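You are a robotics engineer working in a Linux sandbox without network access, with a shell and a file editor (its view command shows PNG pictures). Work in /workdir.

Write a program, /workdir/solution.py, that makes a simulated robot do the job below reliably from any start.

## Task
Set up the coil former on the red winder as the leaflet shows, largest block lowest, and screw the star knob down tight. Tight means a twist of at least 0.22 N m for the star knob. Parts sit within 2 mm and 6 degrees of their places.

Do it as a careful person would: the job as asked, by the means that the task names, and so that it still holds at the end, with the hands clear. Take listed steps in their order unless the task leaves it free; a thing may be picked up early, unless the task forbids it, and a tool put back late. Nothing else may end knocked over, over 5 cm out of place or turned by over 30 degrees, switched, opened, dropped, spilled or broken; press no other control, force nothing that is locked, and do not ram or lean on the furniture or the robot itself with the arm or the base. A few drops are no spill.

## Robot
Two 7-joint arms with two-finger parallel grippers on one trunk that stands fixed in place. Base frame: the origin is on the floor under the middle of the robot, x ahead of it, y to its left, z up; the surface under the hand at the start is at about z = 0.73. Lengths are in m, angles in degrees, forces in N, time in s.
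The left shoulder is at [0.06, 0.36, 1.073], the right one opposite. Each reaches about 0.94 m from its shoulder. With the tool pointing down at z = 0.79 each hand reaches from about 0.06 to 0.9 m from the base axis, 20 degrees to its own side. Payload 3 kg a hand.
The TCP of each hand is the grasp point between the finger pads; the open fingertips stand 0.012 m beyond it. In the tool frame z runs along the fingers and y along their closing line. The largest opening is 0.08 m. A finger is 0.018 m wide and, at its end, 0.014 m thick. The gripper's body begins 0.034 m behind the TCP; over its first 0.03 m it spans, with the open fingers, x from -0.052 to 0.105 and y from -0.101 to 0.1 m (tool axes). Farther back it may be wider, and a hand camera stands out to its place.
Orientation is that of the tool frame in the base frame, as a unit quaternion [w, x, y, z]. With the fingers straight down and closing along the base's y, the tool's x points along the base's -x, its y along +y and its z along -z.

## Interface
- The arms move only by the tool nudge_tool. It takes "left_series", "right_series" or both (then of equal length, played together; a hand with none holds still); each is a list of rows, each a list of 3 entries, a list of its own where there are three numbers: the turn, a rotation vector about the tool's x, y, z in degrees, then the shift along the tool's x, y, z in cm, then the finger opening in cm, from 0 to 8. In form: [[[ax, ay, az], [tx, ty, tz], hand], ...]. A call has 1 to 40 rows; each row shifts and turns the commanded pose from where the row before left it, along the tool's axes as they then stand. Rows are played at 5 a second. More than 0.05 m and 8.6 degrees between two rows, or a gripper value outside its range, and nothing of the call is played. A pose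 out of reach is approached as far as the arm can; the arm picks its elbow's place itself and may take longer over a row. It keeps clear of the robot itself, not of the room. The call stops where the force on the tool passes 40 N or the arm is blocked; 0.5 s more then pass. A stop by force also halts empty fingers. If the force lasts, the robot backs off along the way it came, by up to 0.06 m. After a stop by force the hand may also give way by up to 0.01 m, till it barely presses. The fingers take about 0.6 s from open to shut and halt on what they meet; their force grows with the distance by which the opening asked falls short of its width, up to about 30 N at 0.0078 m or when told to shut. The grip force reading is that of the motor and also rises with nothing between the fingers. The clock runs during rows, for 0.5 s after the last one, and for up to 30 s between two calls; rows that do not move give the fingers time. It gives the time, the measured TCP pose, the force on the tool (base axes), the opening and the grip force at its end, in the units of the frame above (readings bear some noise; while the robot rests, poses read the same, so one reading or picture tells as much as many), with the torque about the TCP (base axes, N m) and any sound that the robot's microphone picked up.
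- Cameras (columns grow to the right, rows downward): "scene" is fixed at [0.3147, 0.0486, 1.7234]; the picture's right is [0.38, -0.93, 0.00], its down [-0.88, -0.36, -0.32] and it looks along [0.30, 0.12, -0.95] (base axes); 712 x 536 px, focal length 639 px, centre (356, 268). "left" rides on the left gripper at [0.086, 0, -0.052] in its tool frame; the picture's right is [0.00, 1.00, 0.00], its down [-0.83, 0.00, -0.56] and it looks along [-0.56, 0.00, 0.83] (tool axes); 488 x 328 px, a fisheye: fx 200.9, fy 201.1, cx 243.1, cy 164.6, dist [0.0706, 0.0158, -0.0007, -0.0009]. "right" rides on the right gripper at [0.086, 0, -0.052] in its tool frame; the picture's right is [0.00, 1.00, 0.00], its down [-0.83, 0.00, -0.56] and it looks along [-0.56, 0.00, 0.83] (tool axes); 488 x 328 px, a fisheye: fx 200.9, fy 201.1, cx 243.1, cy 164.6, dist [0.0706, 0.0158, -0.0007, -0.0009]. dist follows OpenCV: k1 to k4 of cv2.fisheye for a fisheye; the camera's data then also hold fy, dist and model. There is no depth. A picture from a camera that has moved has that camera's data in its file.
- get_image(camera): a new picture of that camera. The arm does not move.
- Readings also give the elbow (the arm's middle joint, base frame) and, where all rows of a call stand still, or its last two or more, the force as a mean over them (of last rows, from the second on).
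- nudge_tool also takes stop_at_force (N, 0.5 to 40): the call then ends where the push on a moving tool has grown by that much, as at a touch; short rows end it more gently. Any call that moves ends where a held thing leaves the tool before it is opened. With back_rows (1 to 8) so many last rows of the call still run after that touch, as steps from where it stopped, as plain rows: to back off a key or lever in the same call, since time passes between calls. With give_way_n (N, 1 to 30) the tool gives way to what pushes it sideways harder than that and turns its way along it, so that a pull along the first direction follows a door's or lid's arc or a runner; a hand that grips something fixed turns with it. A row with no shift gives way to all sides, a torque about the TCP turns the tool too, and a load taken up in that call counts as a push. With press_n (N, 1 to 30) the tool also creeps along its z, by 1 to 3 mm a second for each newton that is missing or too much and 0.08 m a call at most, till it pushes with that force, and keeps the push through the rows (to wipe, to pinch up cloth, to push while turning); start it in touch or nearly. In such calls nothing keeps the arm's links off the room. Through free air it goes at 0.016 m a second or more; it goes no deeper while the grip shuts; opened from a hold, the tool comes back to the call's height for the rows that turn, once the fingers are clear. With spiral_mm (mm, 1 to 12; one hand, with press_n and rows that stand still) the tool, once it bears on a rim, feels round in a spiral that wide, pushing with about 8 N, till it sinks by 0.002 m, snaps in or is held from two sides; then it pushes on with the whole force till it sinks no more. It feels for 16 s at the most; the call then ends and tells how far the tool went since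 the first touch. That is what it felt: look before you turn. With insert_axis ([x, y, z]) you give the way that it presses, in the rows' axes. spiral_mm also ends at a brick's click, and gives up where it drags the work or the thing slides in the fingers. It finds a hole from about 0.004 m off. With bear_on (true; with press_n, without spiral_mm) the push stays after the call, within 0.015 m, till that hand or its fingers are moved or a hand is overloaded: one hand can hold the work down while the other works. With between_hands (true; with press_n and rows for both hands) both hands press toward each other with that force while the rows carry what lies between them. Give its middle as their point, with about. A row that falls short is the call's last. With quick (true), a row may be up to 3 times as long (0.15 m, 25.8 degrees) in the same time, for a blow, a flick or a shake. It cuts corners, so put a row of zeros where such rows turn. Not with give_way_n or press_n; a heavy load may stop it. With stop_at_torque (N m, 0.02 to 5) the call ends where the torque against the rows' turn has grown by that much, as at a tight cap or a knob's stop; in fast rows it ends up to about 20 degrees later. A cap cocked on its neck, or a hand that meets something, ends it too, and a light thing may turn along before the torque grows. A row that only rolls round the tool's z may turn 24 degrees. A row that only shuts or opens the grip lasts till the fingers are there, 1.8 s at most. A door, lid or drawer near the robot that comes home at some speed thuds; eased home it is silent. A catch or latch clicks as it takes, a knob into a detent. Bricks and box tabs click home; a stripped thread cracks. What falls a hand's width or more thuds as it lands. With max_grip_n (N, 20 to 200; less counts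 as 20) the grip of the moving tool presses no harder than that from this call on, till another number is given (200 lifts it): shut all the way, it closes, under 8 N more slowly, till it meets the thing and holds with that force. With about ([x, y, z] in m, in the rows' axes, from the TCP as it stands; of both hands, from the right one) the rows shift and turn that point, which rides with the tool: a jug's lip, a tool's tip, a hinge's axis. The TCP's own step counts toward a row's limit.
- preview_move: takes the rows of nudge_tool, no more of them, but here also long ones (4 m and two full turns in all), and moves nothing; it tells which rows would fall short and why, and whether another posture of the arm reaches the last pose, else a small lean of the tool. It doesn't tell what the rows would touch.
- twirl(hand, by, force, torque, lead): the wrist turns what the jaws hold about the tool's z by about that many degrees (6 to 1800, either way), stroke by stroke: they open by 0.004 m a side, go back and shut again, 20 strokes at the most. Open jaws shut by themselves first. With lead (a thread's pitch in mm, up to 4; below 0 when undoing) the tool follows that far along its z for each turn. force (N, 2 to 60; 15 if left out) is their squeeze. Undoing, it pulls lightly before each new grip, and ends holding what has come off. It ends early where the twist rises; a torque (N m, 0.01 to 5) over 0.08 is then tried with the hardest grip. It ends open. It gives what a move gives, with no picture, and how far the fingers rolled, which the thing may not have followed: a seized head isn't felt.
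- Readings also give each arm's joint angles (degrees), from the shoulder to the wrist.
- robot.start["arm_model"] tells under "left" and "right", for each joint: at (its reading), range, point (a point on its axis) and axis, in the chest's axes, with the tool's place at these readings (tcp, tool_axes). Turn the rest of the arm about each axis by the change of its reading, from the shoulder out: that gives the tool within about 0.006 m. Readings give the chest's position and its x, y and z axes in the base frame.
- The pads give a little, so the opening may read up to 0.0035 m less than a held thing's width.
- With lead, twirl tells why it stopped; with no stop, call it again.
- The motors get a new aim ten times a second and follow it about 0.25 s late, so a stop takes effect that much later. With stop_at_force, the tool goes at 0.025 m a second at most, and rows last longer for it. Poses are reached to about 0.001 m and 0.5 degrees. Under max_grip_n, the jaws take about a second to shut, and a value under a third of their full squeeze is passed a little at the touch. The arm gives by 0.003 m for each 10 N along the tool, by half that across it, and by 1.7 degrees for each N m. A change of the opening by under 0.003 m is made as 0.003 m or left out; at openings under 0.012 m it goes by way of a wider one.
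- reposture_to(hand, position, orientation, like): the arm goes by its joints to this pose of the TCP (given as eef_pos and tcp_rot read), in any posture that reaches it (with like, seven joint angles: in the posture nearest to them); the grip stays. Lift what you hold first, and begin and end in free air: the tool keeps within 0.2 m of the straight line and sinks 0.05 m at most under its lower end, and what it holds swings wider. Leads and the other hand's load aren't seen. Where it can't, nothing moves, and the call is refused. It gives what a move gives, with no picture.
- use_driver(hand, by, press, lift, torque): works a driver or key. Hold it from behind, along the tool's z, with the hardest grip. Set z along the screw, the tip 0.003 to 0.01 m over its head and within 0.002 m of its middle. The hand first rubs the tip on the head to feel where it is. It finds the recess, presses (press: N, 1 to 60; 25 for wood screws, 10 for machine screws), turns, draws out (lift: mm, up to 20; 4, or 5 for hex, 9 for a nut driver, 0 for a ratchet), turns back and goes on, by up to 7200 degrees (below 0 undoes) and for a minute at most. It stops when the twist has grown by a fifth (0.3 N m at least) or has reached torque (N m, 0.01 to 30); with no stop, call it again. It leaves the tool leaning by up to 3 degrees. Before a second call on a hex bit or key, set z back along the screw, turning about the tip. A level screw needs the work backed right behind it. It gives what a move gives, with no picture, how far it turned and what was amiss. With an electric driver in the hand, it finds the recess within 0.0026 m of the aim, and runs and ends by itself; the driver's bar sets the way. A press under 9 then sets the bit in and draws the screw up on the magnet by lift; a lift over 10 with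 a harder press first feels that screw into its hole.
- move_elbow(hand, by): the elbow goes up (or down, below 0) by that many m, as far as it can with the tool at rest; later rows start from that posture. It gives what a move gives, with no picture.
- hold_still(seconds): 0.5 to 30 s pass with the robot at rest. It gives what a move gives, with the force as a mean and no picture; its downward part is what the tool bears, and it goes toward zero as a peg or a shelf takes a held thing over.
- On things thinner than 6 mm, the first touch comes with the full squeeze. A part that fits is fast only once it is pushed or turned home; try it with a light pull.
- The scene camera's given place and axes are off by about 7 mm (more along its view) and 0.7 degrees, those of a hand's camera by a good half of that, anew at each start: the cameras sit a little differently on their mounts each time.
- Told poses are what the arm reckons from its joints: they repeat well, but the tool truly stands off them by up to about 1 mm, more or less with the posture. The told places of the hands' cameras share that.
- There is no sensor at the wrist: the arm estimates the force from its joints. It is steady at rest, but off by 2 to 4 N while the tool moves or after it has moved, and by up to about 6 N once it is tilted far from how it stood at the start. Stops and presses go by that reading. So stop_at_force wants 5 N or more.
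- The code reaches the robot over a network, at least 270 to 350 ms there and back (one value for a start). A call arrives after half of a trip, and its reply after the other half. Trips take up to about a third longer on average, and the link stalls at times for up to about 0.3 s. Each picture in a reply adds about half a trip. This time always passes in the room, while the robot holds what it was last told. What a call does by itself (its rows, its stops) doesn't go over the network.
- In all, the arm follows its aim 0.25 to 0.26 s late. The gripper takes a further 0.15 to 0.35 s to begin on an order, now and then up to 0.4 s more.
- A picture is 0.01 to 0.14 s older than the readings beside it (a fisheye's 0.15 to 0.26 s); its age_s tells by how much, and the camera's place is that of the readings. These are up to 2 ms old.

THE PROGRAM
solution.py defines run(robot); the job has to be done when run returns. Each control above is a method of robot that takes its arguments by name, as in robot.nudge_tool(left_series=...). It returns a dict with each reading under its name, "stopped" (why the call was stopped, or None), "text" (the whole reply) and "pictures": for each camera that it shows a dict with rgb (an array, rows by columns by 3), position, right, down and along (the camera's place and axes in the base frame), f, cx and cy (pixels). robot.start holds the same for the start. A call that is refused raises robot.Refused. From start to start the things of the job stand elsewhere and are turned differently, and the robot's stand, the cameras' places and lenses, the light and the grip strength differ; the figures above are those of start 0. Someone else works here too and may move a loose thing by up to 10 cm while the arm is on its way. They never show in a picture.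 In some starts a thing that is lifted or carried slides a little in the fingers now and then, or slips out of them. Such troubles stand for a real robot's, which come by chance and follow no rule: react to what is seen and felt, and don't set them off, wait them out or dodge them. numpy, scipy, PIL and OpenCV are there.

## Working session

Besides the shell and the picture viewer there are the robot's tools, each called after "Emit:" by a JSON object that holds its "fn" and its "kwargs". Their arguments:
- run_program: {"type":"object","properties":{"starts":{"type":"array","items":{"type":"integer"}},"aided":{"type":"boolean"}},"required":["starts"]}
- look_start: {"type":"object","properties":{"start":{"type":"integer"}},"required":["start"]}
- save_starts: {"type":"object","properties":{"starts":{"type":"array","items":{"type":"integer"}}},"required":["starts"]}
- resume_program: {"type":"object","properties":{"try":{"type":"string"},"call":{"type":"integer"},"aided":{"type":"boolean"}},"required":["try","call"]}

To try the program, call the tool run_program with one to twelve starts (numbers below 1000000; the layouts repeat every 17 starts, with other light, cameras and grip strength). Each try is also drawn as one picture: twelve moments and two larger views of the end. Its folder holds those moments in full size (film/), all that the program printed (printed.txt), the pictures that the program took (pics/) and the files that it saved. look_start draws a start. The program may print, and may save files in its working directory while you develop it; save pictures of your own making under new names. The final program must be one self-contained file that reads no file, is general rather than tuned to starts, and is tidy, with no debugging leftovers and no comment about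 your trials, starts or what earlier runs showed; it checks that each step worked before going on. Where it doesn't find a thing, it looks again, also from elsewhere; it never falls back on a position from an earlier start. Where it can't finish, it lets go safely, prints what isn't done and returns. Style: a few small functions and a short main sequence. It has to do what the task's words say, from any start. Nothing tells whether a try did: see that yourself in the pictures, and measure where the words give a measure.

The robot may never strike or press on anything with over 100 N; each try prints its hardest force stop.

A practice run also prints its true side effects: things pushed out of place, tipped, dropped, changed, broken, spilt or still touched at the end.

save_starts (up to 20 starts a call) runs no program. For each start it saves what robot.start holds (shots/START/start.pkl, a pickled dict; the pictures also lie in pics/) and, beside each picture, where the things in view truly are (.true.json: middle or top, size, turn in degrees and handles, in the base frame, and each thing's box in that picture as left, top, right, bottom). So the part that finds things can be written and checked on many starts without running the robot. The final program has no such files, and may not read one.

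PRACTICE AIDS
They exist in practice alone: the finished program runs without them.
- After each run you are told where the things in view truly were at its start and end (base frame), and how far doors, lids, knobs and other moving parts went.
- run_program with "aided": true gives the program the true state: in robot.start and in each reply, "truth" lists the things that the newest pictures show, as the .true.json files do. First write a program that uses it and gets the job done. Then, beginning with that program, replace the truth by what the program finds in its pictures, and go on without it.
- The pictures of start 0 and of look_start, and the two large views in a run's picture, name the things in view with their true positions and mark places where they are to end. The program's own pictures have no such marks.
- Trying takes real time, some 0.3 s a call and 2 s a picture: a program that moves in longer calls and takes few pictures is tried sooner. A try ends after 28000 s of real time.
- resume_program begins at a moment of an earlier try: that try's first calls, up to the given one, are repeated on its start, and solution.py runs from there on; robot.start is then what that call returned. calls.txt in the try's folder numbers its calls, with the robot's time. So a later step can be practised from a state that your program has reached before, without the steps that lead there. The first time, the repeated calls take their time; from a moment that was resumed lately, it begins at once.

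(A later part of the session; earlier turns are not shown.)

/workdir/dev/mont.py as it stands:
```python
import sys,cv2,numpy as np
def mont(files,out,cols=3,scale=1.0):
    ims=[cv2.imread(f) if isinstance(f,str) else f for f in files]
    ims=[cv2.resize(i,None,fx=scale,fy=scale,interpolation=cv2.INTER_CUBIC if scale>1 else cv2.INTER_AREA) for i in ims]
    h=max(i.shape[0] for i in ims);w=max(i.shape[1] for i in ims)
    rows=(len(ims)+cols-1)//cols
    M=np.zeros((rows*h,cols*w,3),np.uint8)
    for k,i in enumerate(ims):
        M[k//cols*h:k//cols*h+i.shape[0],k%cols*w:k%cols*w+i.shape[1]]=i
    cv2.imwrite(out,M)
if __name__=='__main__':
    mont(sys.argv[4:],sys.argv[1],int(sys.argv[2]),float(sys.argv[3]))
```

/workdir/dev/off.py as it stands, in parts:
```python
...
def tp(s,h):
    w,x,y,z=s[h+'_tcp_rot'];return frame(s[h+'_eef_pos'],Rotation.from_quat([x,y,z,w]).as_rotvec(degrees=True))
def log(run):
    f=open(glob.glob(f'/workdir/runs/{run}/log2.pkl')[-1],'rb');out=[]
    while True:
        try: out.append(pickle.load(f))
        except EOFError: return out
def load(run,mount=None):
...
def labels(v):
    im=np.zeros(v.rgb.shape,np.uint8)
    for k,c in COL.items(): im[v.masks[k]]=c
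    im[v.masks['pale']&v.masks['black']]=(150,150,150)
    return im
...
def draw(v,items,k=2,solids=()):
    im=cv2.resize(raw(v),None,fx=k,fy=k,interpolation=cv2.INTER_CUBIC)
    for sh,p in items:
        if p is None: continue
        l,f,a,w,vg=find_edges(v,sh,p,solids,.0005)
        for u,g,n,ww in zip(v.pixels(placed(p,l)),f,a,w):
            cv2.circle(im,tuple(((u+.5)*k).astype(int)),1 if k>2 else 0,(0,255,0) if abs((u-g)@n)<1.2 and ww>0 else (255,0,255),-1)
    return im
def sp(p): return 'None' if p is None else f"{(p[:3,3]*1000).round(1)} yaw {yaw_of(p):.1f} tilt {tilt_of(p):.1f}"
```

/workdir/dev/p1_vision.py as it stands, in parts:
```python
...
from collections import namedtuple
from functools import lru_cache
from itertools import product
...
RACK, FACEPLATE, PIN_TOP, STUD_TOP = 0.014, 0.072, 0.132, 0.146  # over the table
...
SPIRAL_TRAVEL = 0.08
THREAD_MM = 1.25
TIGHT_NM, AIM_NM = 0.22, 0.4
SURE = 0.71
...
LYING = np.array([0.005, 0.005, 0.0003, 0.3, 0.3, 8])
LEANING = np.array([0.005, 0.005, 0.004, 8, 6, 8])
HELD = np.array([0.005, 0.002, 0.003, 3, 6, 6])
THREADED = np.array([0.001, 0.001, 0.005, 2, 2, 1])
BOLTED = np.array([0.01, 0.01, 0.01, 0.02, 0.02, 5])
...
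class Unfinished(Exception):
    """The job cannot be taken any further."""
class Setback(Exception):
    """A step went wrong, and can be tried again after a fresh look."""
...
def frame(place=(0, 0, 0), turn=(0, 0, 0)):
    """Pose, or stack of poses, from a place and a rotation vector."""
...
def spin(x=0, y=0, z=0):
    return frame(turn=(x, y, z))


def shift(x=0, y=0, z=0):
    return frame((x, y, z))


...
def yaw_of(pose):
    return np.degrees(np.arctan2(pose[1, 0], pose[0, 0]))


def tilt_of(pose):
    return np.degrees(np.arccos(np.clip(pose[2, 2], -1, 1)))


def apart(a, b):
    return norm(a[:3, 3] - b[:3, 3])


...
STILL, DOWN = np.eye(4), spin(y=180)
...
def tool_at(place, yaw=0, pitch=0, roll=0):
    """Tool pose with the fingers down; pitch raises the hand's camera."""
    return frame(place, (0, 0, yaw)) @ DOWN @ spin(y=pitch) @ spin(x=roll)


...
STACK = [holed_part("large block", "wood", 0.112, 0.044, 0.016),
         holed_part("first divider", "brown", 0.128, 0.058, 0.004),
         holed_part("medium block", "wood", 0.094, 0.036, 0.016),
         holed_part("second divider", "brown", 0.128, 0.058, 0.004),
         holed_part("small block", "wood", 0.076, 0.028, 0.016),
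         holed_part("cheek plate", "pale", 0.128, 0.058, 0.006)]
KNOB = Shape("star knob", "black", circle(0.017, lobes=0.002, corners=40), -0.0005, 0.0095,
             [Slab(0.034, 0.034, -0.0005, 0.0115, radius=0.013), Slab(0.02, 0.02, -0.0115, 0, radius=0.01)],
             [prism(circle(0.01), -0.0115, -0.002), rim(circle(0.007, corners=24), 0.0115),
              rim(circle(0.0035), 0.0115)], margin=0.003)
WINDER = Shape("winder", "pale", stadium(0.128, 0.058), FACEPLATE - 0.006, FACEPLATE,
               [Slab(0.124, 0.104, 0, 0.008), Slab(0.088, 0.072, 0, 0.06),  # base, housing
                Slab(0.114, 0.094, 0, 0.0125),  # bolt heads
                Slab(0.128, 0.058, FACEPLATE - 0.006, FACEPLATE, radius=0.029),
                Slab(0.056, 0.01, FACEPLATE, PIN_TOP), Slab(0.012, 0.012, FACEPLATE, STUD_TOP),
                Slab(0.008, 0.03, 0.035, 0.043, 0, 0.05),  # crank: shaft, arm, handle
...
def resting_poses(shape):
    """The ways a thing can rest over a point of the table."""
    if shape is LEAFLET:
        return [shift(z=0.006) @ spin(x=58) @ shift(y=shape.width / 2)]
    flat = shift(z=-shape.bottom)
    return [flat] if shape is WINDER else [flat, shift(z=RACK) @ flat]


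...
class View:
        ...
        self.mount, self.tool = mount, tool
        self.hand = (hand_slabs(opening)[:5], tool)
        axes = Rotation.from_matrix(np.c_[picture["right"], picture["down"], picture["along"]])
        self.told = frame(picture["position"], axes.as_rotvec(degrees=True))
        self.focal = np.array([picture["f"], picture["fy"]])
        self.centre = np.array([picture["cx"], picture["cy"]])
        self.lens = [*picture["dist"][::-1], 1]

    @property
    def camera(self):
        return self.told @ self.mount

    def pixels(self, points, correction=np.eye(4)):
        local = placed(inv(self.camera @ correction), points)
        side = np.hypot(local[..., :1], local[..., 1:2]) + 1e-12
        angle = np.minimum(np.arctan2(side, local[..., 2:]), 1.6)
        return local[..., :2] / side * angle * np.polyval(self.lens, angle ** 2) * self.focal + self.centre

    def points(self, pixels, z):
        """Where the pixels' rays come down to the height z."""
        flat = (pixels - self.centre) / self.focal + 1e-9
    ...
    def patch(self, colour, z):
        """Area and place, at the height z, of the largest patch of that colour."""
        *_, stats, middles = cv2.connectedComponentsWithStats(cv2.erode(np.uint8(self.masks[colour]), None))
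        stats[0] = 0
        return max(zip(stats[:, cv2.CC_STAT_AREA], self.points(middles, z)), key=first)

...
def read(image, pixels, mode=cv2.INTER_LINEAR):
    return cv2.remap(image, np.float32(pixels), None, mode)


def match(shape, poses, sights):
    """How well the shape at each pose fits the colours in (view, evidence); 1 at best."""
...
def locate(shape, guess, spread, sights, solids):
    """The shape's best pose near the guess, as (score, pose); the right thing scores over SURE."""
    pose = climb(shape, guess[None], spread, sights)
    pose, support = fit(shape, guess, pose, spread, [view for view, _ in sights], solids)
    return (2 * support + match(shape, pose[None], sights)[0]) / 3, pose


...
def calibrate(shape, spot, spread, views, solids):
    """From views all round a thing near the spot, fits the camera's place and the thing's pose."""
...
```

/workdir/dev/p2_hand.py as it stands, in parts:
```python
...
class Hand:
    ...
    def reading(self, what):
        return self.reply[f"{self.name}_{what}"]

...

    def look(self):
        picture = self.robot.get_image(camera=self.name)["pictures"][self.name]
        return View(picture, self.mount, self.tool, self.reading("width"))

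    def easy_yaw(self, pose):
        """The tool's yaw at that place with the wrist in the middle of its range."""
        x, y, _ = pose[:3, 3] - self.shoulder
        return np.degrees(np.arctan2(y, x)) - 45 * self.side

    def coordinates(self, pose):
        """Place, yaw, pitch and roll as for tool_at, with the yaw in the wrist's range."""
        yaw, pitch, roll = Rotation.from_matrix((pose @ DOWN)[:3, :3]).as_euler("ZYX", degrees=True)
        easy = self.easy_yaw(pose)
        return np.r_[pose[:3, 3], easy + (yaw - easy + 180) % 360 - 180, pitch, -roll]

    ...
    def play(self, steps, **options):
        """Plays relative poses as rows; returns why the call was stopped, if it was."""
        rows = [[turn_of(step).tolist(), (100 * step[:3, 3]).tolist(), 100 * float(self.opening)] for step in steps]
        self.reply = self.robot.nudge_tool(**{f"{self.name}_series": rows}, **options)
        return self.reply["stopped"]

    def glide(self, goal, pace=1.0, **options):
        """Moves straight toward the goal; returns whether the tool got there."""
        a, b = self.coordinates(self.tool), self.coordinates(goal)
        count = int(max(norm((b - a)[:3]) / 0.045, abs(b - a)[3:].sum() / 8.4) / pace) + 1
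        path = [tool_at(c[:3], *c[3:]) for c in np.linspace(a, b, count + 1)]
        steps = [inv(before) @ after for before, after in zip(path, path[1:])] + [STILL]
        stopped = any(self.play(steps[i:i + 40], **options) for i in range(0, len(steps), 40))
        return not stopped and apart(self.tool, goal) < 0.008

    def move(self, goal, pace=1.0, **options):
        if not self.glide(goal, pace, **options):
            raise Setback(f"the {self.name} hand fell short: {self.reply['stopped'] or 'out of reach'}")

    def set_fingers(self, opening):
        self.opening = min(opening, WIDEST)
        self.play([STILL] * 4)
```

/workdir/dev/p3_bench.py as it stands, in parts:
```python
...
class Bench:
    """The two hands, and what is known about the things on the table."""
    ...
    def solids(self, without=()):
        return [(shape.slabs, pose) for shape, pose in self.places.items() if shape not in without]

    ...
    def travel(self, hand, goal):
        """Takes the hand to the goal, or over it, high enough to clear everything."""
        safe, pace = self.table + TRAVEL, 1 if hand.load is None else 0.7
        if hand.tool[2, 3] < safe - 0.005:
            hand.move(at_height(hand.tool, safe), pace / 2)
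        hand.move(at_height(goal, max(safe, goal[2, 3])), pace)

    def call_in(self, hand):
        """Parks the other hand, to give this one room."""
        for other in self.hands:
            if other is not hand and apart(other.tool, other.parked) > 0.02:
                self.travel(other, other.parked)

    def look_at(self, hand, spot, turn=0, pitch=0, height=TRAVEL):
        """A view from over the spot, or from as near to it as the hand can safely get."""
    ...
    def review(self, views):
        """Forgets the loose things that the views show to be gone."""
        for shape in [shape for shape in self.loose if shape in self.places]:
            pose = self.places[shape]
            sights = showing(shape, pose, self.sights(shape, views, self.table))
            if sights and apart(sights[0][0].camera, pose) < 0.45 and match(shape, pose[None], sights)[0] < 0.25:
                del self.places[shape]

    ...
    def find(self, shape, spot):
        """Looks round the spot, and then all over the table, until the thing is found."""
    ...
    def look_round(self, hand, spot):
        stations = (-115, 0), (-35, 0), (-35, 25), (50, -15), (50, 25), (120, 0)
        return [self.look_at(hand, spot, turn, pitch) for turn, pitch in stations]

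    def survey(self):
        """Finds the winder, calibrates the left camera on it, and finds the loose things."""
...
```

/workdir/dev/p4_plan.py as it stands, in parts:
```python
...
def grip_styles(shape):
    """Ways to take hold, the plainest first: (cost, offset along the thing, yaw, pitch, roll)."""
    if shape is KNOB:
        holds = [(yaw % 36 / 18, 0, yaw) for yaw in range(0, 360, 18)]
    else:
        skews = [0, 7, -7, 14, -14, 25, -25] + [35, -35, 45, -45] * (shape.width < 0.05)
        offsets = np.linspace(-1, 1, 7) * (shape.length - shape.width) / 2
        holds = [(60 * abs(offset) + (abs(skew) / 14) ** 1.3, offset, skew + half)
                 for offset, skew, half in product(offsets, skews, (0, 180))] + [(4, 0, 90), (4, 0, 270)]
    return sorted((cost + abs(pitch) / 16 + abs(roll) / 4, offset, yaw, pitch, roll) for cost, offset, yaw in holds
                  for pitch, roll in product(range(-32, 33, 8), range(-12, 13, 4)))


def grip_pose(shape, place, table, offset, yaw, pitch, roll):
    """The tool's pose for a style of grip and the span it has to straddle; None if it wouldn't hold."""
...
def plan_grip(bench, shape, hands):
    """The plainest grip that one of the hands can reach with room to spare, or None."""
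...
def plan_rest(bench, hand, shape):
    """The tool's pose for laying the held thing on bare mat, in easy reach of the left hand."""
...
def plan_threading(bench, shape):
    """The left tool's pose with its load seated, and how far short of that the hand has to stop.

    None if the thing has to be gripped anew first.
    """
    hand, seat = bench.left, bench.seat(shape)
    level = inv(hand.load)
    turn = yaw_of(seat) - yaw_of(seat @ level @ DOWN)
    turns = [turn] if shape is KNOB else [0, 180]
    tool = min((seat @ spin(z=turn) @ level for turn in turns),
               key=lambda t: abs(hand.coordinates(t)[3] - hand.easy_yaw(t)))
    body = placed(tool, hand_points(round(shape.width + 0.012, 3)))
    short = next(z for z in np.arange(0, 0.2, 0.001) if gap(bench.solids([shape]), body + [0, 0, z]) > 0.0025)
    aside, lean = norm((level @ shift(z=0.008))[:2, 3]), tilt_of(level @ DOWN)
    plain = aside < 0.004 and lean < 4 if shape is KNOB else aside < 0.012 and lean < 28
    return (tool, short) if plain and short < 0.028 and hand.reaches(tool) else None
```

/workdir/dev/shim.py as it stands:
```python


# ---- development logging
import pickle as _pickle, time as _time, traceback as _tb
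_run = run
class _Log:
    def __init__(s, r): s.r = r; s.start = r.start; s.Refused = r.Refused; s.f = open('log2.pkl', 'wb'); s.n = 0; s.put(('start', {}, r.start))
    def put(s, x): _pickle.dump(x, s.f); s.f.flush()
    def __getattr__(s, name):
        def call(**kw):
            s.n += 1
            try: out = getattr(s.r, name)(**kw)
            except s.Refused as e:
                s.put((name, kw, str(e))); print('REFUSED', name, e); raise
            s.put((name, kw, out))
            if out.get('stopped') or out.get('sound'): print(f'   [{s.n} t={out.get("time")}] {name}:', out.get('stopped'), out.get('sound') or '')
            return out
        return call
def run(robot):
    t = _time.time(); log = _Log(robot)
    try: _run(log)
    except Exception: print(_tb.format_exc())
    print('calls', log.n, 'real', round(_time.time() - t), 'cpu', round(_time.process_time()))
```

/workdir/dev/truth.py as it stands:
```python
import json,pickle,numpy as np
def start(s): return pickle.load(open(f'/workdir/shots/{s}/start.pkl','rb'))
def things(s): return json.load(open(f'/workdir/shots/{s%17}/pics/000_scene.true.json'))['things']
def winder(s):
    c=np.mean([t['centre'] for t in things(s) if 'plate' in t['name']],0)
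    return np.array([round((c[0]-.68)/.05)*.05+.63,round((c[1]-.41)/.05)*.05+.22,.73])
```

```bash
cd /workdir/dev && sed -i 's/shift(z=0.006) @ spin(x=58)/shift(z=0.007) @ spin(x=60)/; s/LEANING = np.array(\[0.005, 0.005, 0.004, 8, 6, 8\])/LEANING = np.array([0.02, 0.008, 0.008, 2, 4, 4])/' p1_vision.py && cat > p5_steps.py <<'E'


# ------------------------------------------------------------------- steps

def confirm(bench, shape, views):
    """Refines a thing's place from close views, or forgets it if it isn't there."""
    score, pose = bench.locate(shape, bench.places.pop(shape), LYING, views)
    debug("confirm", shape.name, score, pose)
    if score < SURE - 0.05:
        raise Setback(f"the {shape.name} is no longer where it was")
    bench.places[shape] = pose


def approach(bench, shape, hands):
    """Plans a grip and takes the open hand over it."""
    grip = plan_grip(bench, shape, hands)
    if not grip:
        raise Setback(f"there is no room to grip the {shape.name}")
    debug("grip", grip.hand.name, grip.cost, grip.hand.coordinates(grip.tool), grip.opening, grip.slide)
    if not grip.hand.calibrated:
        spot = bench.places[shape][:3, 3]
        _, support = calibrate(shape, spot, LYING, bench.look_round(grip.hand, spot), bench.solids(bench.loose))
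        debug("calibrated", support, _, grip.hand.mount)
        grip.hand.calibrated = support > SURE - 0.05
        if not grip.hand.calibrated:
            raise Setback(f"the {grip.hand.name} camera doesn't show the {shape.name} clearly")
    bench.call_in(grip.hand)
    grip.hand.opening = grip.opening
    bench.travel(grip.hand, grip.tool)
    return grip


def measure_load(bench, hand, shape):
    """Sees how the thing sits in the fingers, which may have squared it or let it slide."""
    views, across = [hand.look()], hand.load[:3, :2].T
    side = across[abs(across[:, 1]).argmax()]
    squaring = np.degrees(np.arcsin(np.cross(side * np.sign(side[1]), [0, 1, 0]))) * [1, 0, shape is not KNOB]
    squared = frame((0, 0, 0.008), squaring) @ shift(z=-0.008) @ hand.load
    score, pose = max((bench.locate(shape, hand.tool @ load, HELD, views) for load in (hand.load, squared)), key=first)
    debug("load", score, inv(hand.tool @ DOWN) @ pose, "was", DOWN @ hand.load, hand.reading("width"))
    if score < SURE - 0.1 or not hand.holding:
        raise Setback(f"the {shape.name} is not properly in the hand")
    hand.load = inv(hand.tool) @ pose


def pick_up(bench, shape):
    """Grips the thing and lifts it; returns the hand that holds it."""
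    hand = approach(bench, shape, bench.hands).hand
    views = [hand.look()]
    confirm(bench, shape, views)
    bench.review(views)
    grip, planned = approach(bench, shape, [hand]), bench.places[shape]
    hand.move(shift(z=0.03) @ grip.tool, 0.6)
    confirm(bench, shape, [hand.look()])
    if apart(bench.places[shape], planned) > 0.004:
        raise Setback(f"the {shape.name} has moved")
    hand.move(grip.tool, stop_at_force=8)
    hand.set_fingers(0)
    if not hand.holding:
        raise Setback(f"the fingers missed the {shape.name}")
    hand.load = inv(hand.tool) @ bench.places.pop(shape)
    if grip.slide.any():
        hand.move(frame(grip.slide + [0, 0, 0.001]) @ grip.tool, stop_at_force=12)
    hand.move(shift(z=0.04) @ hand.tool, 0.25)
    bench.travel(hand, hand.tool)
    measure_load(bench, hand, shape)
    return hand


def let_go(bench, hand):
    """Opens the fingers a little and draws the hand straight up."""
    hand.set_fingers(hand.reading("width") + 0.012)
    hand.load = None
    bench.travel(hand, hand.tool)


def lay_down(bench, hand, shape):
    """Lays the held thing on a clear part of the mat."""
    tool = plan_rest(bench, hand, shape)
    bench.travel(hand, tool)
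    hand.move(shift(z=0.03) @ tool, 0.5)
    hand.glide(tool, stop_at_force=8)
    bench.places[shape] = frame([*(hand.tool @ hand.load)[:2, 3], bench.table - shape.bottom],
                                (0, 0, yaw_of(hand.tool @ hand.load)))
    let_go(bench, hand)


def thread(bench, shape):
    """Feels the held thing onto the stud and pins; returns whether it went on."""
    hand, seat = bench.left, bench.seat(shape)
    entry = bench.table + STUD_TOP - (seat[2, 3] + shape.bottom)
    for turn in (0, 1.2, -1.2):
        plan = plan_threading(bench, shape)
        if plan:
            bench.travel(hand, plan[0])
            measure_load(bench, hand, shape)
            plan = plan_threading(bench, shape)
        if not plan:
            break
        tool, short = seat @ spin(z=turn) @ inv(seat) @ plan[0], plan[1]
        for _ in range(2):
            hand.move(shift(z=max(entry + 0.005, short and short + SPIRAL_TRAVEL)) @ tool, 0.3)
        hand.play([STILL] * 5, press_n=8, spiral_mm=2, insert_axis=(-tool[2, :3]).tolist())
        left_over = (hand.tool @ hand.load - seat)[2, 3]
        debug("threaded", left_over * 1000, "short", short * 1000, "entry", entry * 1000, inv(seat) @ hand.tool @ hand.load, hand.reply.get('the left tool went since the first touch'))
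        if left_over < (entry - 0.002 if shape is KNOB else short + 0.002):
            return True
    return False


def put_on(bench, shape):
    """Brings a thing onto the stud, laying it down in between where the first grip won't do."""
    spot = bench.places[WINDER][:3, 3]
    for _ in range(8):
        try:
            bench.find(shape, spot)
            spot = bench.places[shape][:3, 3]
            if pick_up(bench, shape) is bench.left and thread(bench, shape):
                bench.loose.remove(shape)
                bench.places[shape] = bench.seat(shape)
                return
        except Setback as setback:
            print(f"Trying again: {setback}.")
            bench.places.pop(shape, None)
        for hand in bench.hands:
            if hand.load is not None:
                with suppress(Setback):
                    if hand.holding:
                        lay_down(bench, hand, shape)
                spot = hand.tool[:3, 3]
                let_go(bench, hand)
    raise Unfinished(f"the {shape.name} could not be put on")


def height_over_seat(bench, shape):
    """Looks how far over its seat a thing on the winder is, and notes its pose."""
    seat = bench.seat(shape)
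    views = [bench.look_at(bench.left, seat[:3, 3], turn, 10) for turn in (-35, 55)]
    bench.places.pop(shape, None)
    sights = bench.sights(shape, views, seat[2, 3])
    turns = range(0, 72, 8) if shape is KNOB else [0]
    guesses = np.array([seat @ frame((0, 0, z), (0, 0, turn)) for z in np.arange(0, 0.07, 0.002) for turn in turns])
    score, pose = locate(shape, guesses[match(shape, guesses, sights).argmax()], THREADED, sights,
                         bench.solids(bench.loose))
    debug("seat", shape.name, score, inv(seat) @ pose)
    bench.places[shape] = pose
    return (pose - seat)[2, 3]


def stack(bench, shape):
    put_on(bench, shape)
    let_go(bench, bench.left)
    height_over_seat(bench, shape)


def screw_down(bench):
    hand = bench.left
    put_on(bench, KNOB)
    hand.load = None
    for _ in range(5):
        hand.reply = hand.robot.twirl(hand=hand.name, by=1000, force=15, torque=AIM_NM, lead=THREAD_MM)
        debug("twirl", hand.tool, hand.reply.get("fingers rolled"), hand.reply["left_joint angles"][6])
        if "torque" in (hand.reply["stopped"] or ""):
            break
    let_go(bench, hand)
    height_over_seat(bench, KNOB)


def tighten(bench):
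    hand = bench.left
    for _ in range(2):
        knob = bench.places[KNOB]
        grips = [grip_pose(KNOB, knob, bench.table, 0, yaw, 0, 0)[0] for yaw in range(18, 360, 36)]
        tool = min(grips, key=lambda t: abs(hand.coordinates(t)[3] - hand.easy_yaw(t)))
        hand.opening = 0.055
        bench.travel(hand, tool)
        hand.move(tool, stop_at_force=8)
        debug("open", hand.reading("moment"))
        hand.set_fingers(0)
        debug("shut", hand.reading("moment"), hand.reading("width"))
        for k in range(4):
            hand.play([spin(z=1)] * 5 + [STILL] * 2)
            debug("turned", hand.reading("moment"), hand.reading("width"))
        hand.set_fingers(0.055)
        debug("open", hand.reading("moment"))
        height_over_seat(bench, KNOB)


def run(robot):
    bench = Bench(robot)
    try:
        bench.survey()
        for shape in STACK:
            stack(bench, shape)
        screw_down(bench)
        tighten(bench)
    except (Unfinished, Setback, robot.Refused) as trouble:
        print(f"Not done: {trouble}.")
    for hand in bench.hands:
        bench.travel(hand, hand.parked)
E
sed -i 's/^from functools import lru_cache/from contextlib import suppress\nfrom functools import lru_cache/' p1_vision.py
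python3 - <<'E'
s=open('p2_hand.py').read()
s=s.replace('''    def look(self):''','''    @property
    def holding(self):
        return self.opening == 0 and self.reading("width") > 0.003

    def look(self):''')
open('p2_hand.py','w').write(s)
s=open('p4_plan.py').read()
s=s.replace("holds = [(yaw % 36 / 18, 0, yaw) for yaw in range(0, 360, 18)]","holds = [(1 - yaw % 36 / 18, 0, yaw) for yaw in range(0, 360, 18)]  # best with a lobe against a pad")
s=s.replace('''    turn = yaw_of(seat) - yaw_of(seat @ level @ DOWN)
    turns = [turn] if shape is KNOB else [0, 180]
''','''    turns = [-yaw_of(level @ DOWN)] if shape is KNOB else [0, 180]
''')
open('p4_plan.py','w').write(s)
s=open('shim.py').read()
s+='''
def debug(*a):
    def f(x):
        if isinstance(x, np.ndarray) and x.shape == (4, 4): return f"({x[0,3]*1000:.1f} {x[1,3]*1000:.1f} {x[2,3]*1000:.1f} y{yaw_of(x):.1f} t{tilt_of(x):.1f})"
        if isinstance(x, np.ndarray): return '[' + ' '.join(f'{v:.3g}' for v in x.round(3)) + ']'
        return f'{x:.3g}' if isinstance(x, (float, np.floating)) else str(x)
    with open('debug.txt', 'a') as o: o.write(f'{_N[0]} ' + ' '.join(map(f, a)) + '\\n')
_N = [0]
_print = print
def print(*a): debug('PRINT', *a); _print(*a)
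'''
s=s.replace("s.n += 1\n","s.n += 1; _N[0] = s.n\n").replace("""print(f'   [{s.n} t={out.get("time")}] {name}:', out.get('stopped'), out.get('sound') or '')""","""debug(f'   t={out.get("time")} {name}:', (out.get('stopped') or '')[:110], out.get('sound') or '')""")
open('shim.py','w').write(s)
E
cat > build.sh <<'E'
#!/bin/bash
# dev build: with logging;  "build.sh final": tidy file without debug lines
cd /workdir/dev
if [ "$1" = final ]; then cat p[1-9]_*.py | grep -v '^ *debug(' > ../solution.py; else cat p[1-9]_*.py $1 shim.py > ../solution.py; fi
python3 -m py_compile ../solution.py && wc -l ../solution.py
E
chmod +x build.sh; ./build.sh
```

```text
958 ../solution.py
```

Emit:
{"fn": "run_program", "kwargs": {"starts": [34]}}

```text
start 34: the program ran to its end; ended at 246 s after 108 calls; force stops 0; side effects: none; picture: runs/013_start34/film.png
truly, at the start (base frame, m): large former block middle [0.525, 0.168, 0.738], turned 59.0 degrees; divider plate middle [0.585, 0.407, 0.746], turned -93.0 degrees; medium former block middle [0.611, -0.022, 0.738], turned 86.0 degrees; divider plate middle [0.68, 0.41, 0.746], turned -90.0 degrees; small former block middle [0.768, 0.176, 0.738], turned 43.0 degrees; cheek plate middle [0.77, 0.41, 0.747], turned -90.0 degrees; star knob middle [0.691, -0.051, 0.741], turned 172.0 degrees
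truly, at the end (base frame, m): large former block middle [0.63, 0.22, 0.81], turned -91.0 degrees; divider plate middle [0.63, 0.22, 0.84], turned -91.0 degrees; medium former block middle [0.63, 0.22, 0.83], turned 90.0 degrees; divider plate middle [0.63, 0.22, 0.82], turned -90.0 degrees; small former block middle [0.768, 0.176, 0.738], turned 43.0 degrees; cheek plate middle [0.77, 0.41, 0.747], turned -90.0 degrees; star knob middle [0.691, -0.051, 0.741], turned 172.0 degrees
Not done: the left hand fell short: out of reach.
calls 108 real 245 cpu 15
```

```bash
cd /workdir; cat runs/013_start34/debug.txt | cut -c1-170
```

```text
19 grip left 0.202 [0.524 0.167 0.75 59.3 -0 -0] 0.062 [0 0 0]
21 confirm large block 0.879 (523.8 167.3 737.6 y-120.8 t0.1)
21 grip left 0.214 [0.524 0.167 0.75 59.2 -0 -0] 0.062 [0 0 0]
24 confirm large block 0.847 (523.4 166.8 737.7 y-120.9 t0.1)
30 load 0.842 (-0.7 0.6 -12.3 y179.8 t0.6) was (-0.5 0.1 -12.0 y179.7 t0.2) 0.0436
32 load 0.851 (0.0 -0.3 -12.3 y-179.9 t0.5) was (-0.7 0.6 -12.3 y179.8 t0.6) 0.0436
35 threaded 23 short 23 entry 74 (-0.6 0.4 23.0 y-179.9 t0.1) None
42 seat large block 0.809 (-0.5 0.1 -0.6 y-0.8 t1.1)
42 grip left 0 [0.679 0.41 0.752 -90 -0 -0] 0.076 [0 0 0]
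44 confirm first divider 0.888 (679.5 409.5 745.5 y-89.8 t0.2)
44 grip left 0 [0.68 0.41 0.752 -89.8 -0 -0] 0.076 [0 0 0]
47 confirm first divider 0.852 (679.7 410.2 745.4 y-90.1 t0.2)
53 load 0.806 (-0.7 -0.2 -6.3 y-0.1 t0.6) was (-0.5 -0.3 -6.7 y-0.2 t0.3) 0.0572
55 load 0.819 (-0.8 -0.3 -6.1 y-0.2 t1.1) was (-0.7 -0.2 -6.3 y-0.1 t0.6) 0.0572
58 threaded 19.4 short 19 entry 58 (-0.4 -0.4 19.4 y-0.0 t0.1) None
65 seat first divider 0.825 (-0.0 -0.1 -0.5 y-0.1 t0.4)
65 grip left 0 [0.611 -0.023 0.75 -94.1 -0 -0] 0.054 [0 0 0]
67 confirm medium block 0.875 (610.7 -22.7 737.7 y-93.9 t0.1)
67 grip left 0 [0.611 -0.023 0.75 -93.9 -0 -0] 0.054 [0 0 0]
70 confirm medium block 0.852 (611.1 -21.5 737.8 y-94.0 t0.2)
76 load 0.749 (-1.8 -0.3 -12.5 y-0.1 t0.4) was (-1.7 0.1 -12.1 y-0.6 t0.2) 0.0356
78 load 0.846 (-1.4 -0.1 -12.8 y-0.2 t0.4) was (-1.8 -0.3 -12.5 y-0.1 t0.4) 0.0356
81 threaded 2.03 short 2 entry 54 (-0.3 0.1 2.0 y0.1 t0.2) None
88 seat medium block 0.762 (0.4 -0.1 -0.5 y0.0 t0.8)
88 grip left 0 [0.584 0.406 0.752 -93.1 -0 -0] 0.076 [0 0 0]
90 confirm second divider 0.892 (583.7 406.9 745.5 y-92.6 t0.1)
90 grip left 0 [0.584 0.407 0.752 -92.6 -0 -0] 0.076 [0 0 0]
93 confirm second divider 0.849 (584.3 407.5 745.5 y-92.6 t0.2)
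99 load 0.786 (-0.0 -0.3 -6.0 y0.1 t0.8) was (-0.5 0.5 -6.1 y0.4 t0.4) 0.0572
101 load 0.802 (-0.3 -0.1 -6.3 y0.1 t0.8) was (-0.0 -0.3 -6.0 y0.1 t0.8) 0.0572
104 threaded -0.552 short 0 entry 38 (-0.8 0.5 -0.6 y-1.9 t0.9) [0.0, 0.0004, -0.0001]
106 PRINT Not done: the left hand fell short: out of reach.
108 PRINT calls 108 real 245 cpu 15
```

```bash
cd /workdir/dev; cat > show.py <<'E'
import sys
from off import *
L=log(sys.argv[1])
for i in range(int(sys.argv[2]),min(int(sys.argv[3])+1,len(L))):
    n,kw,r=L[i];h='right' if 'right_series' in kw else 'left'
    if n=='get_image' or isinstance(r,str): print(i,n,r if isinstance(r,str) else '');continue
    rows=kw.get(h+'_series',[]);t=tp(r,h)
    print(i,n[:5],h[0],len(rows),np.sum([x[1] for x in rows],0) if rows else '',{k:v for k,v in kw.items() if 'series' not in k and k!='insert_axis'} or '',r['time'],sp(t@DOWN),'F',r[h+'_contact_force'],'M',r[h+'_moment'],r[h+'_width'],(r['stopped'] or '')[:int(sys.argv[4]) if len(sys.argv)>4 else 60])
E
python3 show.py 013_start34 79 83; python3 show.py 013_start34 103 107 400
```

```text
79 nudge l 2 [ 0.09 -0.15  0.04]  165.7 [629.8 218.7 924.5] yaw -90.0 tilt 0.5 F [1.1, 0.1, -3.2] M [-0.08, 0.08, -0.06] 0.0356 
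80 nudge l 2 [-0.05 -0.02  0.02]  167.0 [629.9 217.9 924.2] yaw -89.5 tilt 0.5 F [1.2, 0.8, -2.5] M [-0.07, 0.05, 0.02] 0.0356 
81 nudge l 5 [0. 0. 0.] {'press_n': 8, 'spiral_mm': 2} 179.8 [629.7 218.6 844.3] yaw -89.6 tilt 0.5 F [3.8, 1.1, -0.6] M [-0.04, -0.07, -0.01] 0.0356 
82 nudge l 4 [0. 0. 0.]  181.8 [629.3 218.1 843.8] yaw -89.6 tilt 0.5 F [0.5, 0.0, -1.8] M [-0.01, 0.04, 0.07] 0.0475 
83 nudge l 5 [ 0.05 -0.05 -8.16]  183.6 [628.8 217.6 925.4] yaw -89.6 tilt 0.5 F [0.2, -0.3, 0.0] M [-0.09, 0.06, -0.16] 0.0475 
103 nudge l 2 [-0.09 -0.04 -0.02]  215.6 [629.6 219.4 888.7] yaw -89.8 tilt 0.7 F [0.9, -0.4, -1.1] M [0.0, 0.08, -0.05] 0.0572 
104 nudge l 5 [0. 0. 0.] {'press_n': 8, 'spiral_mm': 2} 236.6 [629.9 220.2 845.2] yaw -91.9 tilt 0.3 F [10.5, 10.1, 3.8] M [-0.16, 0.36, 0.72] 0.0572 
105 nudge l 4 [0. 0. 0.]  238.9 [630.  220.3 845.3] yaw -92.2 tilt 0.3 F [2.5, -0.7, -1.2] M [-0.06, 0.31, 0.04] 0.0691 
106 nudge l 5 [ 0.    0.05 -8.01]  240.7 [625.9 214.  921.8] yaw -93.2 tilt 0.3 F [0.6, -0.3, -1.9] M [0.01, 0.17, -0.05] 0.0691 
107 nudge l 13 [ 35.43  -2.71 -12.85]  244.1 [ 351.2  500.5 1051.7] yaw -0.1 tilt 0.1 F [0.6, -2.0, -2.0] M [0.21, 0.13, -0.08] 0.0691 
```

```bash
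cd /workdir/dev; python3 - <<'E'
s=open('p2_hand.py').read()
a=s.index('    def glide(');b=s.index('    def set_fingers(')
s=s[:a]+'''    def glide(self, goal, pace=1.0, **options):
        """Moves straight toward the goal; returns whether something stopped the move."""
        a, b = self.coordinates(self.tool), self.coordinates(goal)
        count = int(max(norm((b - a)[:3]) / 0.045, abs(b - a)[3:].sum() / 8.4) / pace) + 1
        path = [tool_at(c[:3], *c[3:]) for c in np.linspace(a, b, count + 1)]
        steps = [inv(before) @ after for before, after in zip(path, path[1:])] + [STILL]
        return any(self.play(steps[i:i + 40], **options) for i in range(0, len(steps), 40))

    def move(self, goal, pace=1.0, within=0.004, **options):
        for _ in range(3):
            if self.glide(goal, pace, **options):
                raise Setback(self.reply["stopped"])
            if apart(self.tool, goal) < within:
                break
        if apart(self.tool, goal) > 0.01:
            raise Setback(f"the {self.name} hand fell short")

'''+s[b:]
open('p2_hand.py','w').write(s)
s=open('p5_steps.py').read()
s=s.replace('''        for _ in range(2):
            hand.move(shift(z=max(entry + 0.005, short and short + SPIRAL_TRAVEL)) @ tool, 0.3)
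''','''        hand.move(shift(z=max(entry + 0.005, short and short + SPIRAL_TRAVEL)) @ tool, 0.3, within=0.001)
''')
s=s.replace('hand.set_fingers(hand.reading("width") + 0.012)','hand.set_fingers(hand.reading("width") + 0.02)')
s=s.replace("hand.move(shift(z=0.03) @ grip.tool, 0.6)","hand.move(shift(z=0.03) @ grip.tool, 0.6, within=0.0015)")
open('p5_steps.py','w').write(s)
E
./build.sh
```

```text
961 ../solution.py
```

Emit:
{"fn": "run_program", "kwargs": {"starts": [35,36,42]}}

```text
start 35: the program ran to its end; ended at 697 s after 328 calls; force stops 0; side effects: none; picture: runs/014_start35/film.png
truly, at the start (base frame, m): large former block middle [0.754, 0.227, 0.738], turned 101.0 degrees; divider plate middle [0.59, 0.41, 0.746], turned -90.0 degrees; medium former block middle [0.748, 0.022, 0.738], turned -100.0 degrees; divider plate middle [0.685, 0.414, 0.746], turned -86.0 degrees; small former block middle [0.559, 0.235, 0.738], turned 103.0 degrees; cheek plate middle [0.764, 0.419, 0.747], turned -91.0 degrees; star knob middle [0.58, 0.14, 0.741], turned -30.0 degrees
truly, at the end (base frame, m): large former block middle [0.63, 0.22, 0.81], turned 90.0 degrees; divider plate middle [0.63, 0.22, 0.84], turned -91.0 degrees; medium former block middle [0.63, 0.22, 0.83], turned -90.0 degrees; divider plate middle [0.63, 0.22, 0.82], turned 90.0 degrees; small former block middle [0.63, 0.22, 0.85], turned 90.0 degrees; cheek plate middle [0.63, 0.22, 0.861], turned -89.0 degrees; star knob middle [0.541, 0.019, 0.741], turned -31.0 degrees
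Trying again: the large block is not properly in the hand.
Trying again: the small block is not properly in the hand.
Trying again: the small block is not properly in the hand.
Trying again: the star knob is no longer where it was.
Trying again: the star knob is no longer where it was.
Trying again: the star knob is no longer where it was.
Trying again: the star knob is no longer where it was.
Trying again: the star knob is not properly in the hand.
Trying again: the star knob is not properly in the hand.
Trying again: the star knob is not properly in the hand.
Trying again: the star knob is not properly in the hand.
Not done: the star knob could not be put on.
calls 328 real 543 cpu 49

start 36: the program ran to its end; ended at 753 s after 338 calls; force stops 0; side effects: none; picture: runs/014_start36/film.png
truly, at the start (base frame, m): large former block middle [0.781, -0.113, 0.738], turned 81.0 degrees; divider plate middle [0.64, 0.26, 0.746], turned -90.0 degrees; medium former block middle [0.764, 0.009, 0.738], turned 85.0 degrees; divider plate middle [0.722, 0.259, 0.746], turned -90.0 degrees; small former block middle [0.467, -0.159, 0.738], turned 142.0 degrees; cheek plate middle [0.82, 0.26, 0.747], turned -90.0 degrees; star knob middle [0.616, 0.005, 0.741], turned 31.0 degrees
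truly, at the end (base frame, m): large former block middle [0.68, 0.07, 0.81], turned 91.0 degrees; divider plate middle [0.68, 0.07, 0.82], turned -90.0 degrees; medium former block middle [0.68, 0.07, 0.83], turned 90.0 degrees; divider plate middle [0.68, 0.07, 0.84], turned -90.0 degrees; small former block middle [0.68, 0.07, 0.85], turned 90.0 degrees; cheek plate middle [0.68, 0.07, 0.861], turned -90.0 degrees; star knob middle [0.481, -0.041, 0.741], turned 39.0 degrees
Trying again: the star knob is no longer where it was.
Trying again: the star knob is no longer where it was.
Trying again: the star knob is no longer where it was.
Trying again: the star knob is no longer where it was.
Trying again: the star knob is not properly in the hand.
Trying again: the star knob is not properly in the hand.
Trying again: the star knob is no longer where it was.
Trying again: the star knob is not properly in the hand.
Not done: the star knob could not be put on.
calls 338 real 695 cpu 38

start 42: the program ran to its end; ended at 657 s after 330 calls; force stops 0; side effects: none; picture: runs/014_start42/film.png
truly, at the start (base frame, m): large former block middle [0.586, 0.342, 0.738], turned 33.0 degrees; divider plate middle [0.69, 0.46, 0.746], turned -90.0 degrees; medium former block middle [0.648, -0.013, 0.738], turned 15.0 degrees; divider plate middle [0.78, 0.453, 0.746], turned -86.0 degrees; small former block middle [0.673, 0.111, 0.738], turned -142.0 degrees; cheek plate middle [0.877, 0.468, 0.747], turned -89.0 degrees; star knob middle [0.568, 0.232, 0.741], turned -166.0 degrees
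truly, at the end (base frame, m): large former block middle [0.73, 0.27, 0.81], turned 90.0 degrees; divider plate middle [0.73, 0.27, 0.82], turned -90.0 degrees; medium former block middle [0.73, 0.27, 0.83], turned 90.0 degrees; divider plate middle [0.73, 0.27, 0.84], turned -90.0 degrees; small former block middle [0.73, 0.27, 0.85], turned -90.0 degrees; cheek plate middle [0.73, 0.27, 0.861], turned -91.0 degrees; star knob middle [0.511, 0.168, 0.741], turned -164.0 degrees
Trying again: the small block is not properly in the hand.
Trying again: the star knob is not properly in the hand.
Trying again: the star knob is not properly in the hand.
Trying again: the star knob is not properly in the hand.
Trying again: the star knob is not properly in the hand.
Trying again: the star knob is not properly in the hand.
Trying again: the star knob is not properly in the hand.
Trying again: the star knob is not properly in the hand.
Trying again: the star knob is not properly in the hand.
Not done: the star knob could not be put on.
calls 330 real 518 cpu 28
```

```bash
cd /workdir; for s in 35; do cat runs/014_start$s/debug.txt | cut -c1-150 | grep -v "confirm.* 0\.[89]"; done
```

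```text
19 grip left 6.29 [0.754 0.237 0.749 -44.8 8 -0] 0.08 [0 0 0]
21 grip left 6.33 [0.754 0.236 0.749 -44.6 8 -0] 0.08 [0 0 0]
30 load 0.604 (11.2 0.0 -10.0 y0.7 t10.1) was (8.4 -6.4 -11.4 y-35.0 t8.1) 0.0437
30 PRINT Trying again: the large block is not properly in the hand.
38 grip left 0 [0.57 -0.04 0.749 -79.3 -0 -0] 0.062 [0 0 0]
40 grip left 0 [0.577 -0.038 0.749 -44.2 0 0] 0.062 [0 0 0]
49 load 0.827 (-0.5 0.1 -12.1 y-0.1 t0.7) was (-0.9 0.0 -12.5 y-0.1 t0.5) 0.0437
51 load 0.823 (0.1 0.1 -15.1 y-0.1 t2.6) was (-0.5 0.1 -12.1 y-0.1 t0.7) 0.0437
53 threaded 20.6 short 20 entry 74 (0.2 0.1 20.6 y-0.4 t0.2) None
60 seat large block 0.826 (-0.4 0.4 0.1 y-0.6 t0.8)
60 grip left 2.11 [0.685 0.413 0.751 -86.2 -0 -0] 0.066 [0 0 0]
62 grip left 2.26 [0.685 0.413 0.751 93.8 -0 -0] 0.066 [0 0 0]
71 load 0.814 (0.5 0.2 -5.9 y-180.0 t0.7) was (0.4 0.4 -6.1 y179.9 t0.1) 0.0573
73 load 0.829 (0.8 0.3 -8.2 y-180.0 t0.4) was (0.5 0.2 -5.9 y-180.0 t0.7) 0.0573
75 threaded 16.8 short 17 entry 58 (-0.3 0.2 16.8 y179.6 t0.3) None
82 seat first divider 0.84 (-0.1 0.1 0.0 y-0.4 t0.2)
82 grip left 0 [0.749 0.022 0.749 -100 -0 -0] 0.054 [0 0 0]
84 grip left 0 [0.748 0.022 0.749 -100 -0 -0] 0.054 [0 0 0]
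93 load 0.775 (-0.9 0.1 -11.9 y0.0 t0.5) was (-0.6 0.2 -11.9 y-0.1 t0.1) 0.0359
95 load 0.864 (-0.5 0.1 -14.0 y-0.2 t0.3) was (-0.9 0.1 -11.9 y0.0 t0.5) 0.0359
97 threaded 1.49 short 1 entry 54 (0.0 0.0 1.5 y-0.2 t0.2) None
104 seat medium block 0.768 (0.1 -0.0 -0.1 y-0.4 t0.7)
104 grip left 0 [0.59 0.41 0.751 -90 -0 -0] 0.076 [0 0 0]
106 grip left 0 [0.59 0.41 0.751 -89.9 -0 -0] 0.076 [0 0 0]
115 load 0.825 (-0.5 0.0 -6.3 y-0.0 t0.4) was (-0.1 -0.2 -6.4 y0.0 t0.2) 0.0573
117 load 0.84 (-0.8 0.3 -6.3 y-0.0 t0.4) was (-0.5 0.0 -6.3 y-0.0 t0.4) 0.0573
119 threaded 0.375 short 0 entry 38 (-0.4 0.4 0.4 y-1.4 t0.0) [0.0001, -0.0001, -0.0002]
126 seat second divider 0.787 (-0.2 0.0 -0.0 y-1.0 t1.0)
126 grip left 7.11 [0.554 0.233 0.748 12.7 -24 -0] 0.08 [0 0 0]
128 grip left 7.11 [0.554 0.233 0.748 12.6 -24 -0] 0.08 [0 0 0]
131 confirm small block 0.766 (558.1 234.3 737.3 y-77.3 t0.3)
137 load 0.5 (0.5 4.3 -9.6 y-86.1 t24.6) was (-0.3 -0.2 -11.2 y-90.0 t23.8) 0.0749
137 PRINT Trying again: the small block is not properly in the hand.
145 grip left 0 [0.42 0.23 0.749 -77.3 -0 -0] 0.046 [0 0 0]
147 grip left 0 [0.421 0.23 0.749 -84.7 -0 -0] 0.046 [0 0 0]
156 load 0.839 (-1.0 0.1 -11.2 y0.1 t0.8) was (-1.1 0.7 -11.7 y-0.2 t0.3) 0.0277
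158 load 0.58 (-2.0 0.7 -12.1 y1.9 t4.6) was (-1.0 0.1 -11.2 y0.1 t0.8) 0.0277
158 PRINT Trying again: the small block is not properly in the hand.
161    t=377.9 nudge_tool: stopped in row 2 (left hand): the force on the tool changed by as much as was asked; the commanded pose now li 
166 grip left 0 [0.419 0.23 0.749 -90.1 -0 -0] 0.046 [0 0 0]
168 grip left 0 [0.422 0.229 0.749 -90.4 -0 -0] 0.046 [0 0 0]
177 load 0.837 (-0.2 -0.1 -11.7 y-0.3 t0.7) was (-1.1 -0.3 -12.0 y0.2 t0.3) 0.0277
179 load 0.808 (-0.6 -0.1 -15.1 y0.2 t0.8) was (-0.2 -0.1 -11.7 y-0.3 t0.7) 0.0277
181    t=415.9 nudge_tool: stopped in row 5 (left hand): it sank and bears again, or is held from two sides; the commanded pose is now th 
181 threaded 0.195 short 0 entry 34 (-0.3 -0.6 0.2 y0.0 t0.4) [-0.0007, 0.0004, 0.0]
188 seat small block 0.832 (-0.5 -0.3 -0.0 y-0.2 t1.1)
188 grip left 0 [0.765 0.42 0.753 -90.6 -0 -0] 0.076 [0 0 0]
190 grip left 0 [0.764 0.418 0.753 -90.6 -0 -0] 0.076 [0 0 0]
199 load 0.795 (0.1 0.1 -6.7 y-0.0 t0.1) was (-0.2 0.8 -7.4 y-0.4 t0.3) 0.0577
201 load 0.801 (0.3 -0.2 -6.0 y-0.3 t0.5) was (0.1 0.1 -6.7 y-0.0 t0.1) 0.0577
203    t=454.4 nudge_tool: stopped in row 5 (left hand): it sank and bears again, or is held from two sides; the commanded pose is now th 
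203 threaded 1.09 short 0 entry 18 (0.1 -0.3 1.1 y0.3 t0.4) [-0.0004, 0.0005, -0.0166]
210 seat cheek plate 0.841 (0.0 -0.2 -0.5 y0.2 t1.3)
210 grip left 1.88 [0.578 0.136 0.749 42 -24 -0] 0.053 [0 0 0]
212 grip left 1.75 [0.578 0.135 0.749 42.4 -24 -0] 0.053 [0 0 0]
215 confirm star knob 0.384 (578.2 137.7 740.8 y24.0 t0.0)
215 PRINT Trying again: the star knob is no longer where it was.
220 grip left 1.77 [0.578 0.136 0.749 42.2 -24 0] 0.053 [0 0 0]
222 grip left 1.93 [0.578 0.136 0.749 42.1 -24 0] 0.053 [0 0 0]
225 confirm star knob 0.406 (576.4 137.3 740.6 y19.9 t0.0)
225 PRINT Trying again: the star knob is no longer where it was.
230 grip left 1.61 [0.578 0.135 0.749 43.3 -24 -0] 0.053 [0 0 0]
232 grip left 1.92 [0.578 0.136 0.749 42.1 -24 0] 0.053 [0 0 0]
235 confirm star knob 0.41 (575.4 136.5 740.7 y24.0 t0.0)
235 PRINT Trying again: the star knob is no longer where it was.
240 grip left 1.78 [0.578 0.136 0.749 42.4 -24 0] 0.053 [0 0 0]
242 grip left 1.82 [0.578 0.136 0.749 42.3 -24 -0] 0.053 [0 0 0]
245 confirm star knob 0.143 (569.5 143.9 740.6 y18.6 t0.0)
245 PRINT Trying again: the star knob is no longer where it was.
250 grip left 0 [0.598 0.076 0.75 42.6 0 -0] 0.053 [0 0 0]
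252 grip left 0 [0.598 0.076 0.75 42.1 -0 -0] 0.053 [0 0 0]
255 confirm star knob 0.682 (597.6 77.3 740.8 y24.8 t0.0)
261 load 0.46 (-1.6 0.8 -7.8 y-17.5 t3.1) was (0.5 1.6 -10.1 y-17.5 t0.4) 0.0351
261 PRINT Trying again: the star knob is not properly in the hand.
269 grip left 0 [0.541 0.018 0.75 42.8 -0 -0] 0.053 [0 0 0]
271 grip left 0 [0.542 0.017 0.75 42 -0 -0] 0.053 [0 0 0]
274 confirm star knob 0.677 (541.4 18.2 740.6 y24.8 t0.0)
280 load 0.475 (-2.8 0.7 -8.6 y-18.4 t5.5) was (0.4 1.6 -9.6 y-17.1 t0.3) 0.0351
280 PRINT Trying again: the star knob is not properly in the hand.
288 grip left 0 [0.541 0.019 0.75 42.8 -0 -0] 0.053 [0 0 0]
290 grip left 0 [0.542 0.017 0.75 41.6 -0 -0] 0.053 [0 0 0]
293 confirm star knob 0.691 (541.2 18.4 740.6 y24.5 t0.0)
299 load 0.417 (-6.0 1.8 -5.2 y-24.6 t11.8) was (-0.4 1.1 -9.9 y-16.8 t0.2) 0.0351
299 PRINT Trying again: the star knob is not properly in the hand.
307 grip left 0 [0.541 0.019 0.75 42.5 -0 -0] 0.053 [0 0 0]
309 grip left 0 [0.541 0.018 0.75 41 -0 -0] 0.053 [0 0 0]
312 confirm star knob 0.678 (540.7 18.7 740.6 y23.9 t0.0)
318 load 0.438 (-6.0 1.0 -3.3 y-19.4 t2.9) was (-0.2 1.2 -9.3 y-17.3 t0.2) 0.0351
318 PRINT Trying again: the star knob is not properly in the hand.
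321    t=683.2 nudge_tool: stopped in row 2 (left hand): the force on the tool changed by as much as was asked; the commanded pose now li 
326 PRINT Not done: the star knob could not be put on.
328 PRINT calls 328 real 543 cpu 49
```

```bash
cd /workdir/dev; cat > replay.py <<'E'
from off import *
def mount_of(run):
    V=load(run);_,spot=max([v.patch('red',.75) for v in V[:3]],key=first)
    W,_=calibrate(WINDER,spot+[.03,0,-.02],BOLTED,V[3:9],[]);return {v.call:v for v in V},W
def crop(v,p,items,r=60,k=4):
    im=draw(v,items,k);u=(v.pixels(p[None,:3,3])[0]+.5)*k
    return cv2.getRectSubPix(im,(2*r*k,2*r*k),tuple(u)),cv2.getRectSubPix(cv2.resize(labels(v),None,fx=k,fy=k,interpolation=0),(2*r*k,2*r*k),tuple(u))
E
cat > t17.py <<'E'
from replay import *
V,W=mount_of('014_start35');ims=[]
K=frame([.5412,.0184,.7406],(0,0,24.8))
ims+=crop(V[274],K,[(KNOB,K)],40,6)
H=V[280].tool@DOWN@frame([.0004,.0016,-.0096],(0,0,-17.5))
ims+=crop(V[280],H,[(KNOB,H)],60,4)
K=frame([.580,.1395,.7406],(0,0,-30))
ims+=crop(V[215],K,[(KNOB,K)],60,4)
H=V[158].tool@DOWN@frame([-.001,.0001,-.0142],(0,0,0))
ims+=crop(V[158],H,[(STACK[4],H)],80,3)
H=V[30].tool@DOWN@frame([.0112,0,-.010],(0,-8,0))
ims+=crop(V[30],H,[(STACK[0],H)],120,2)
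H=V[137].tool@DOWN@frame([0,0,-.0112],(0,24,0))@spin(z=90)
ims+=crop(V[137],H,[(STACK[4],H)],120,2)
mont(ims,'m1.png',4,1)
E
python3 t17.py
```

```text
(no output)
```

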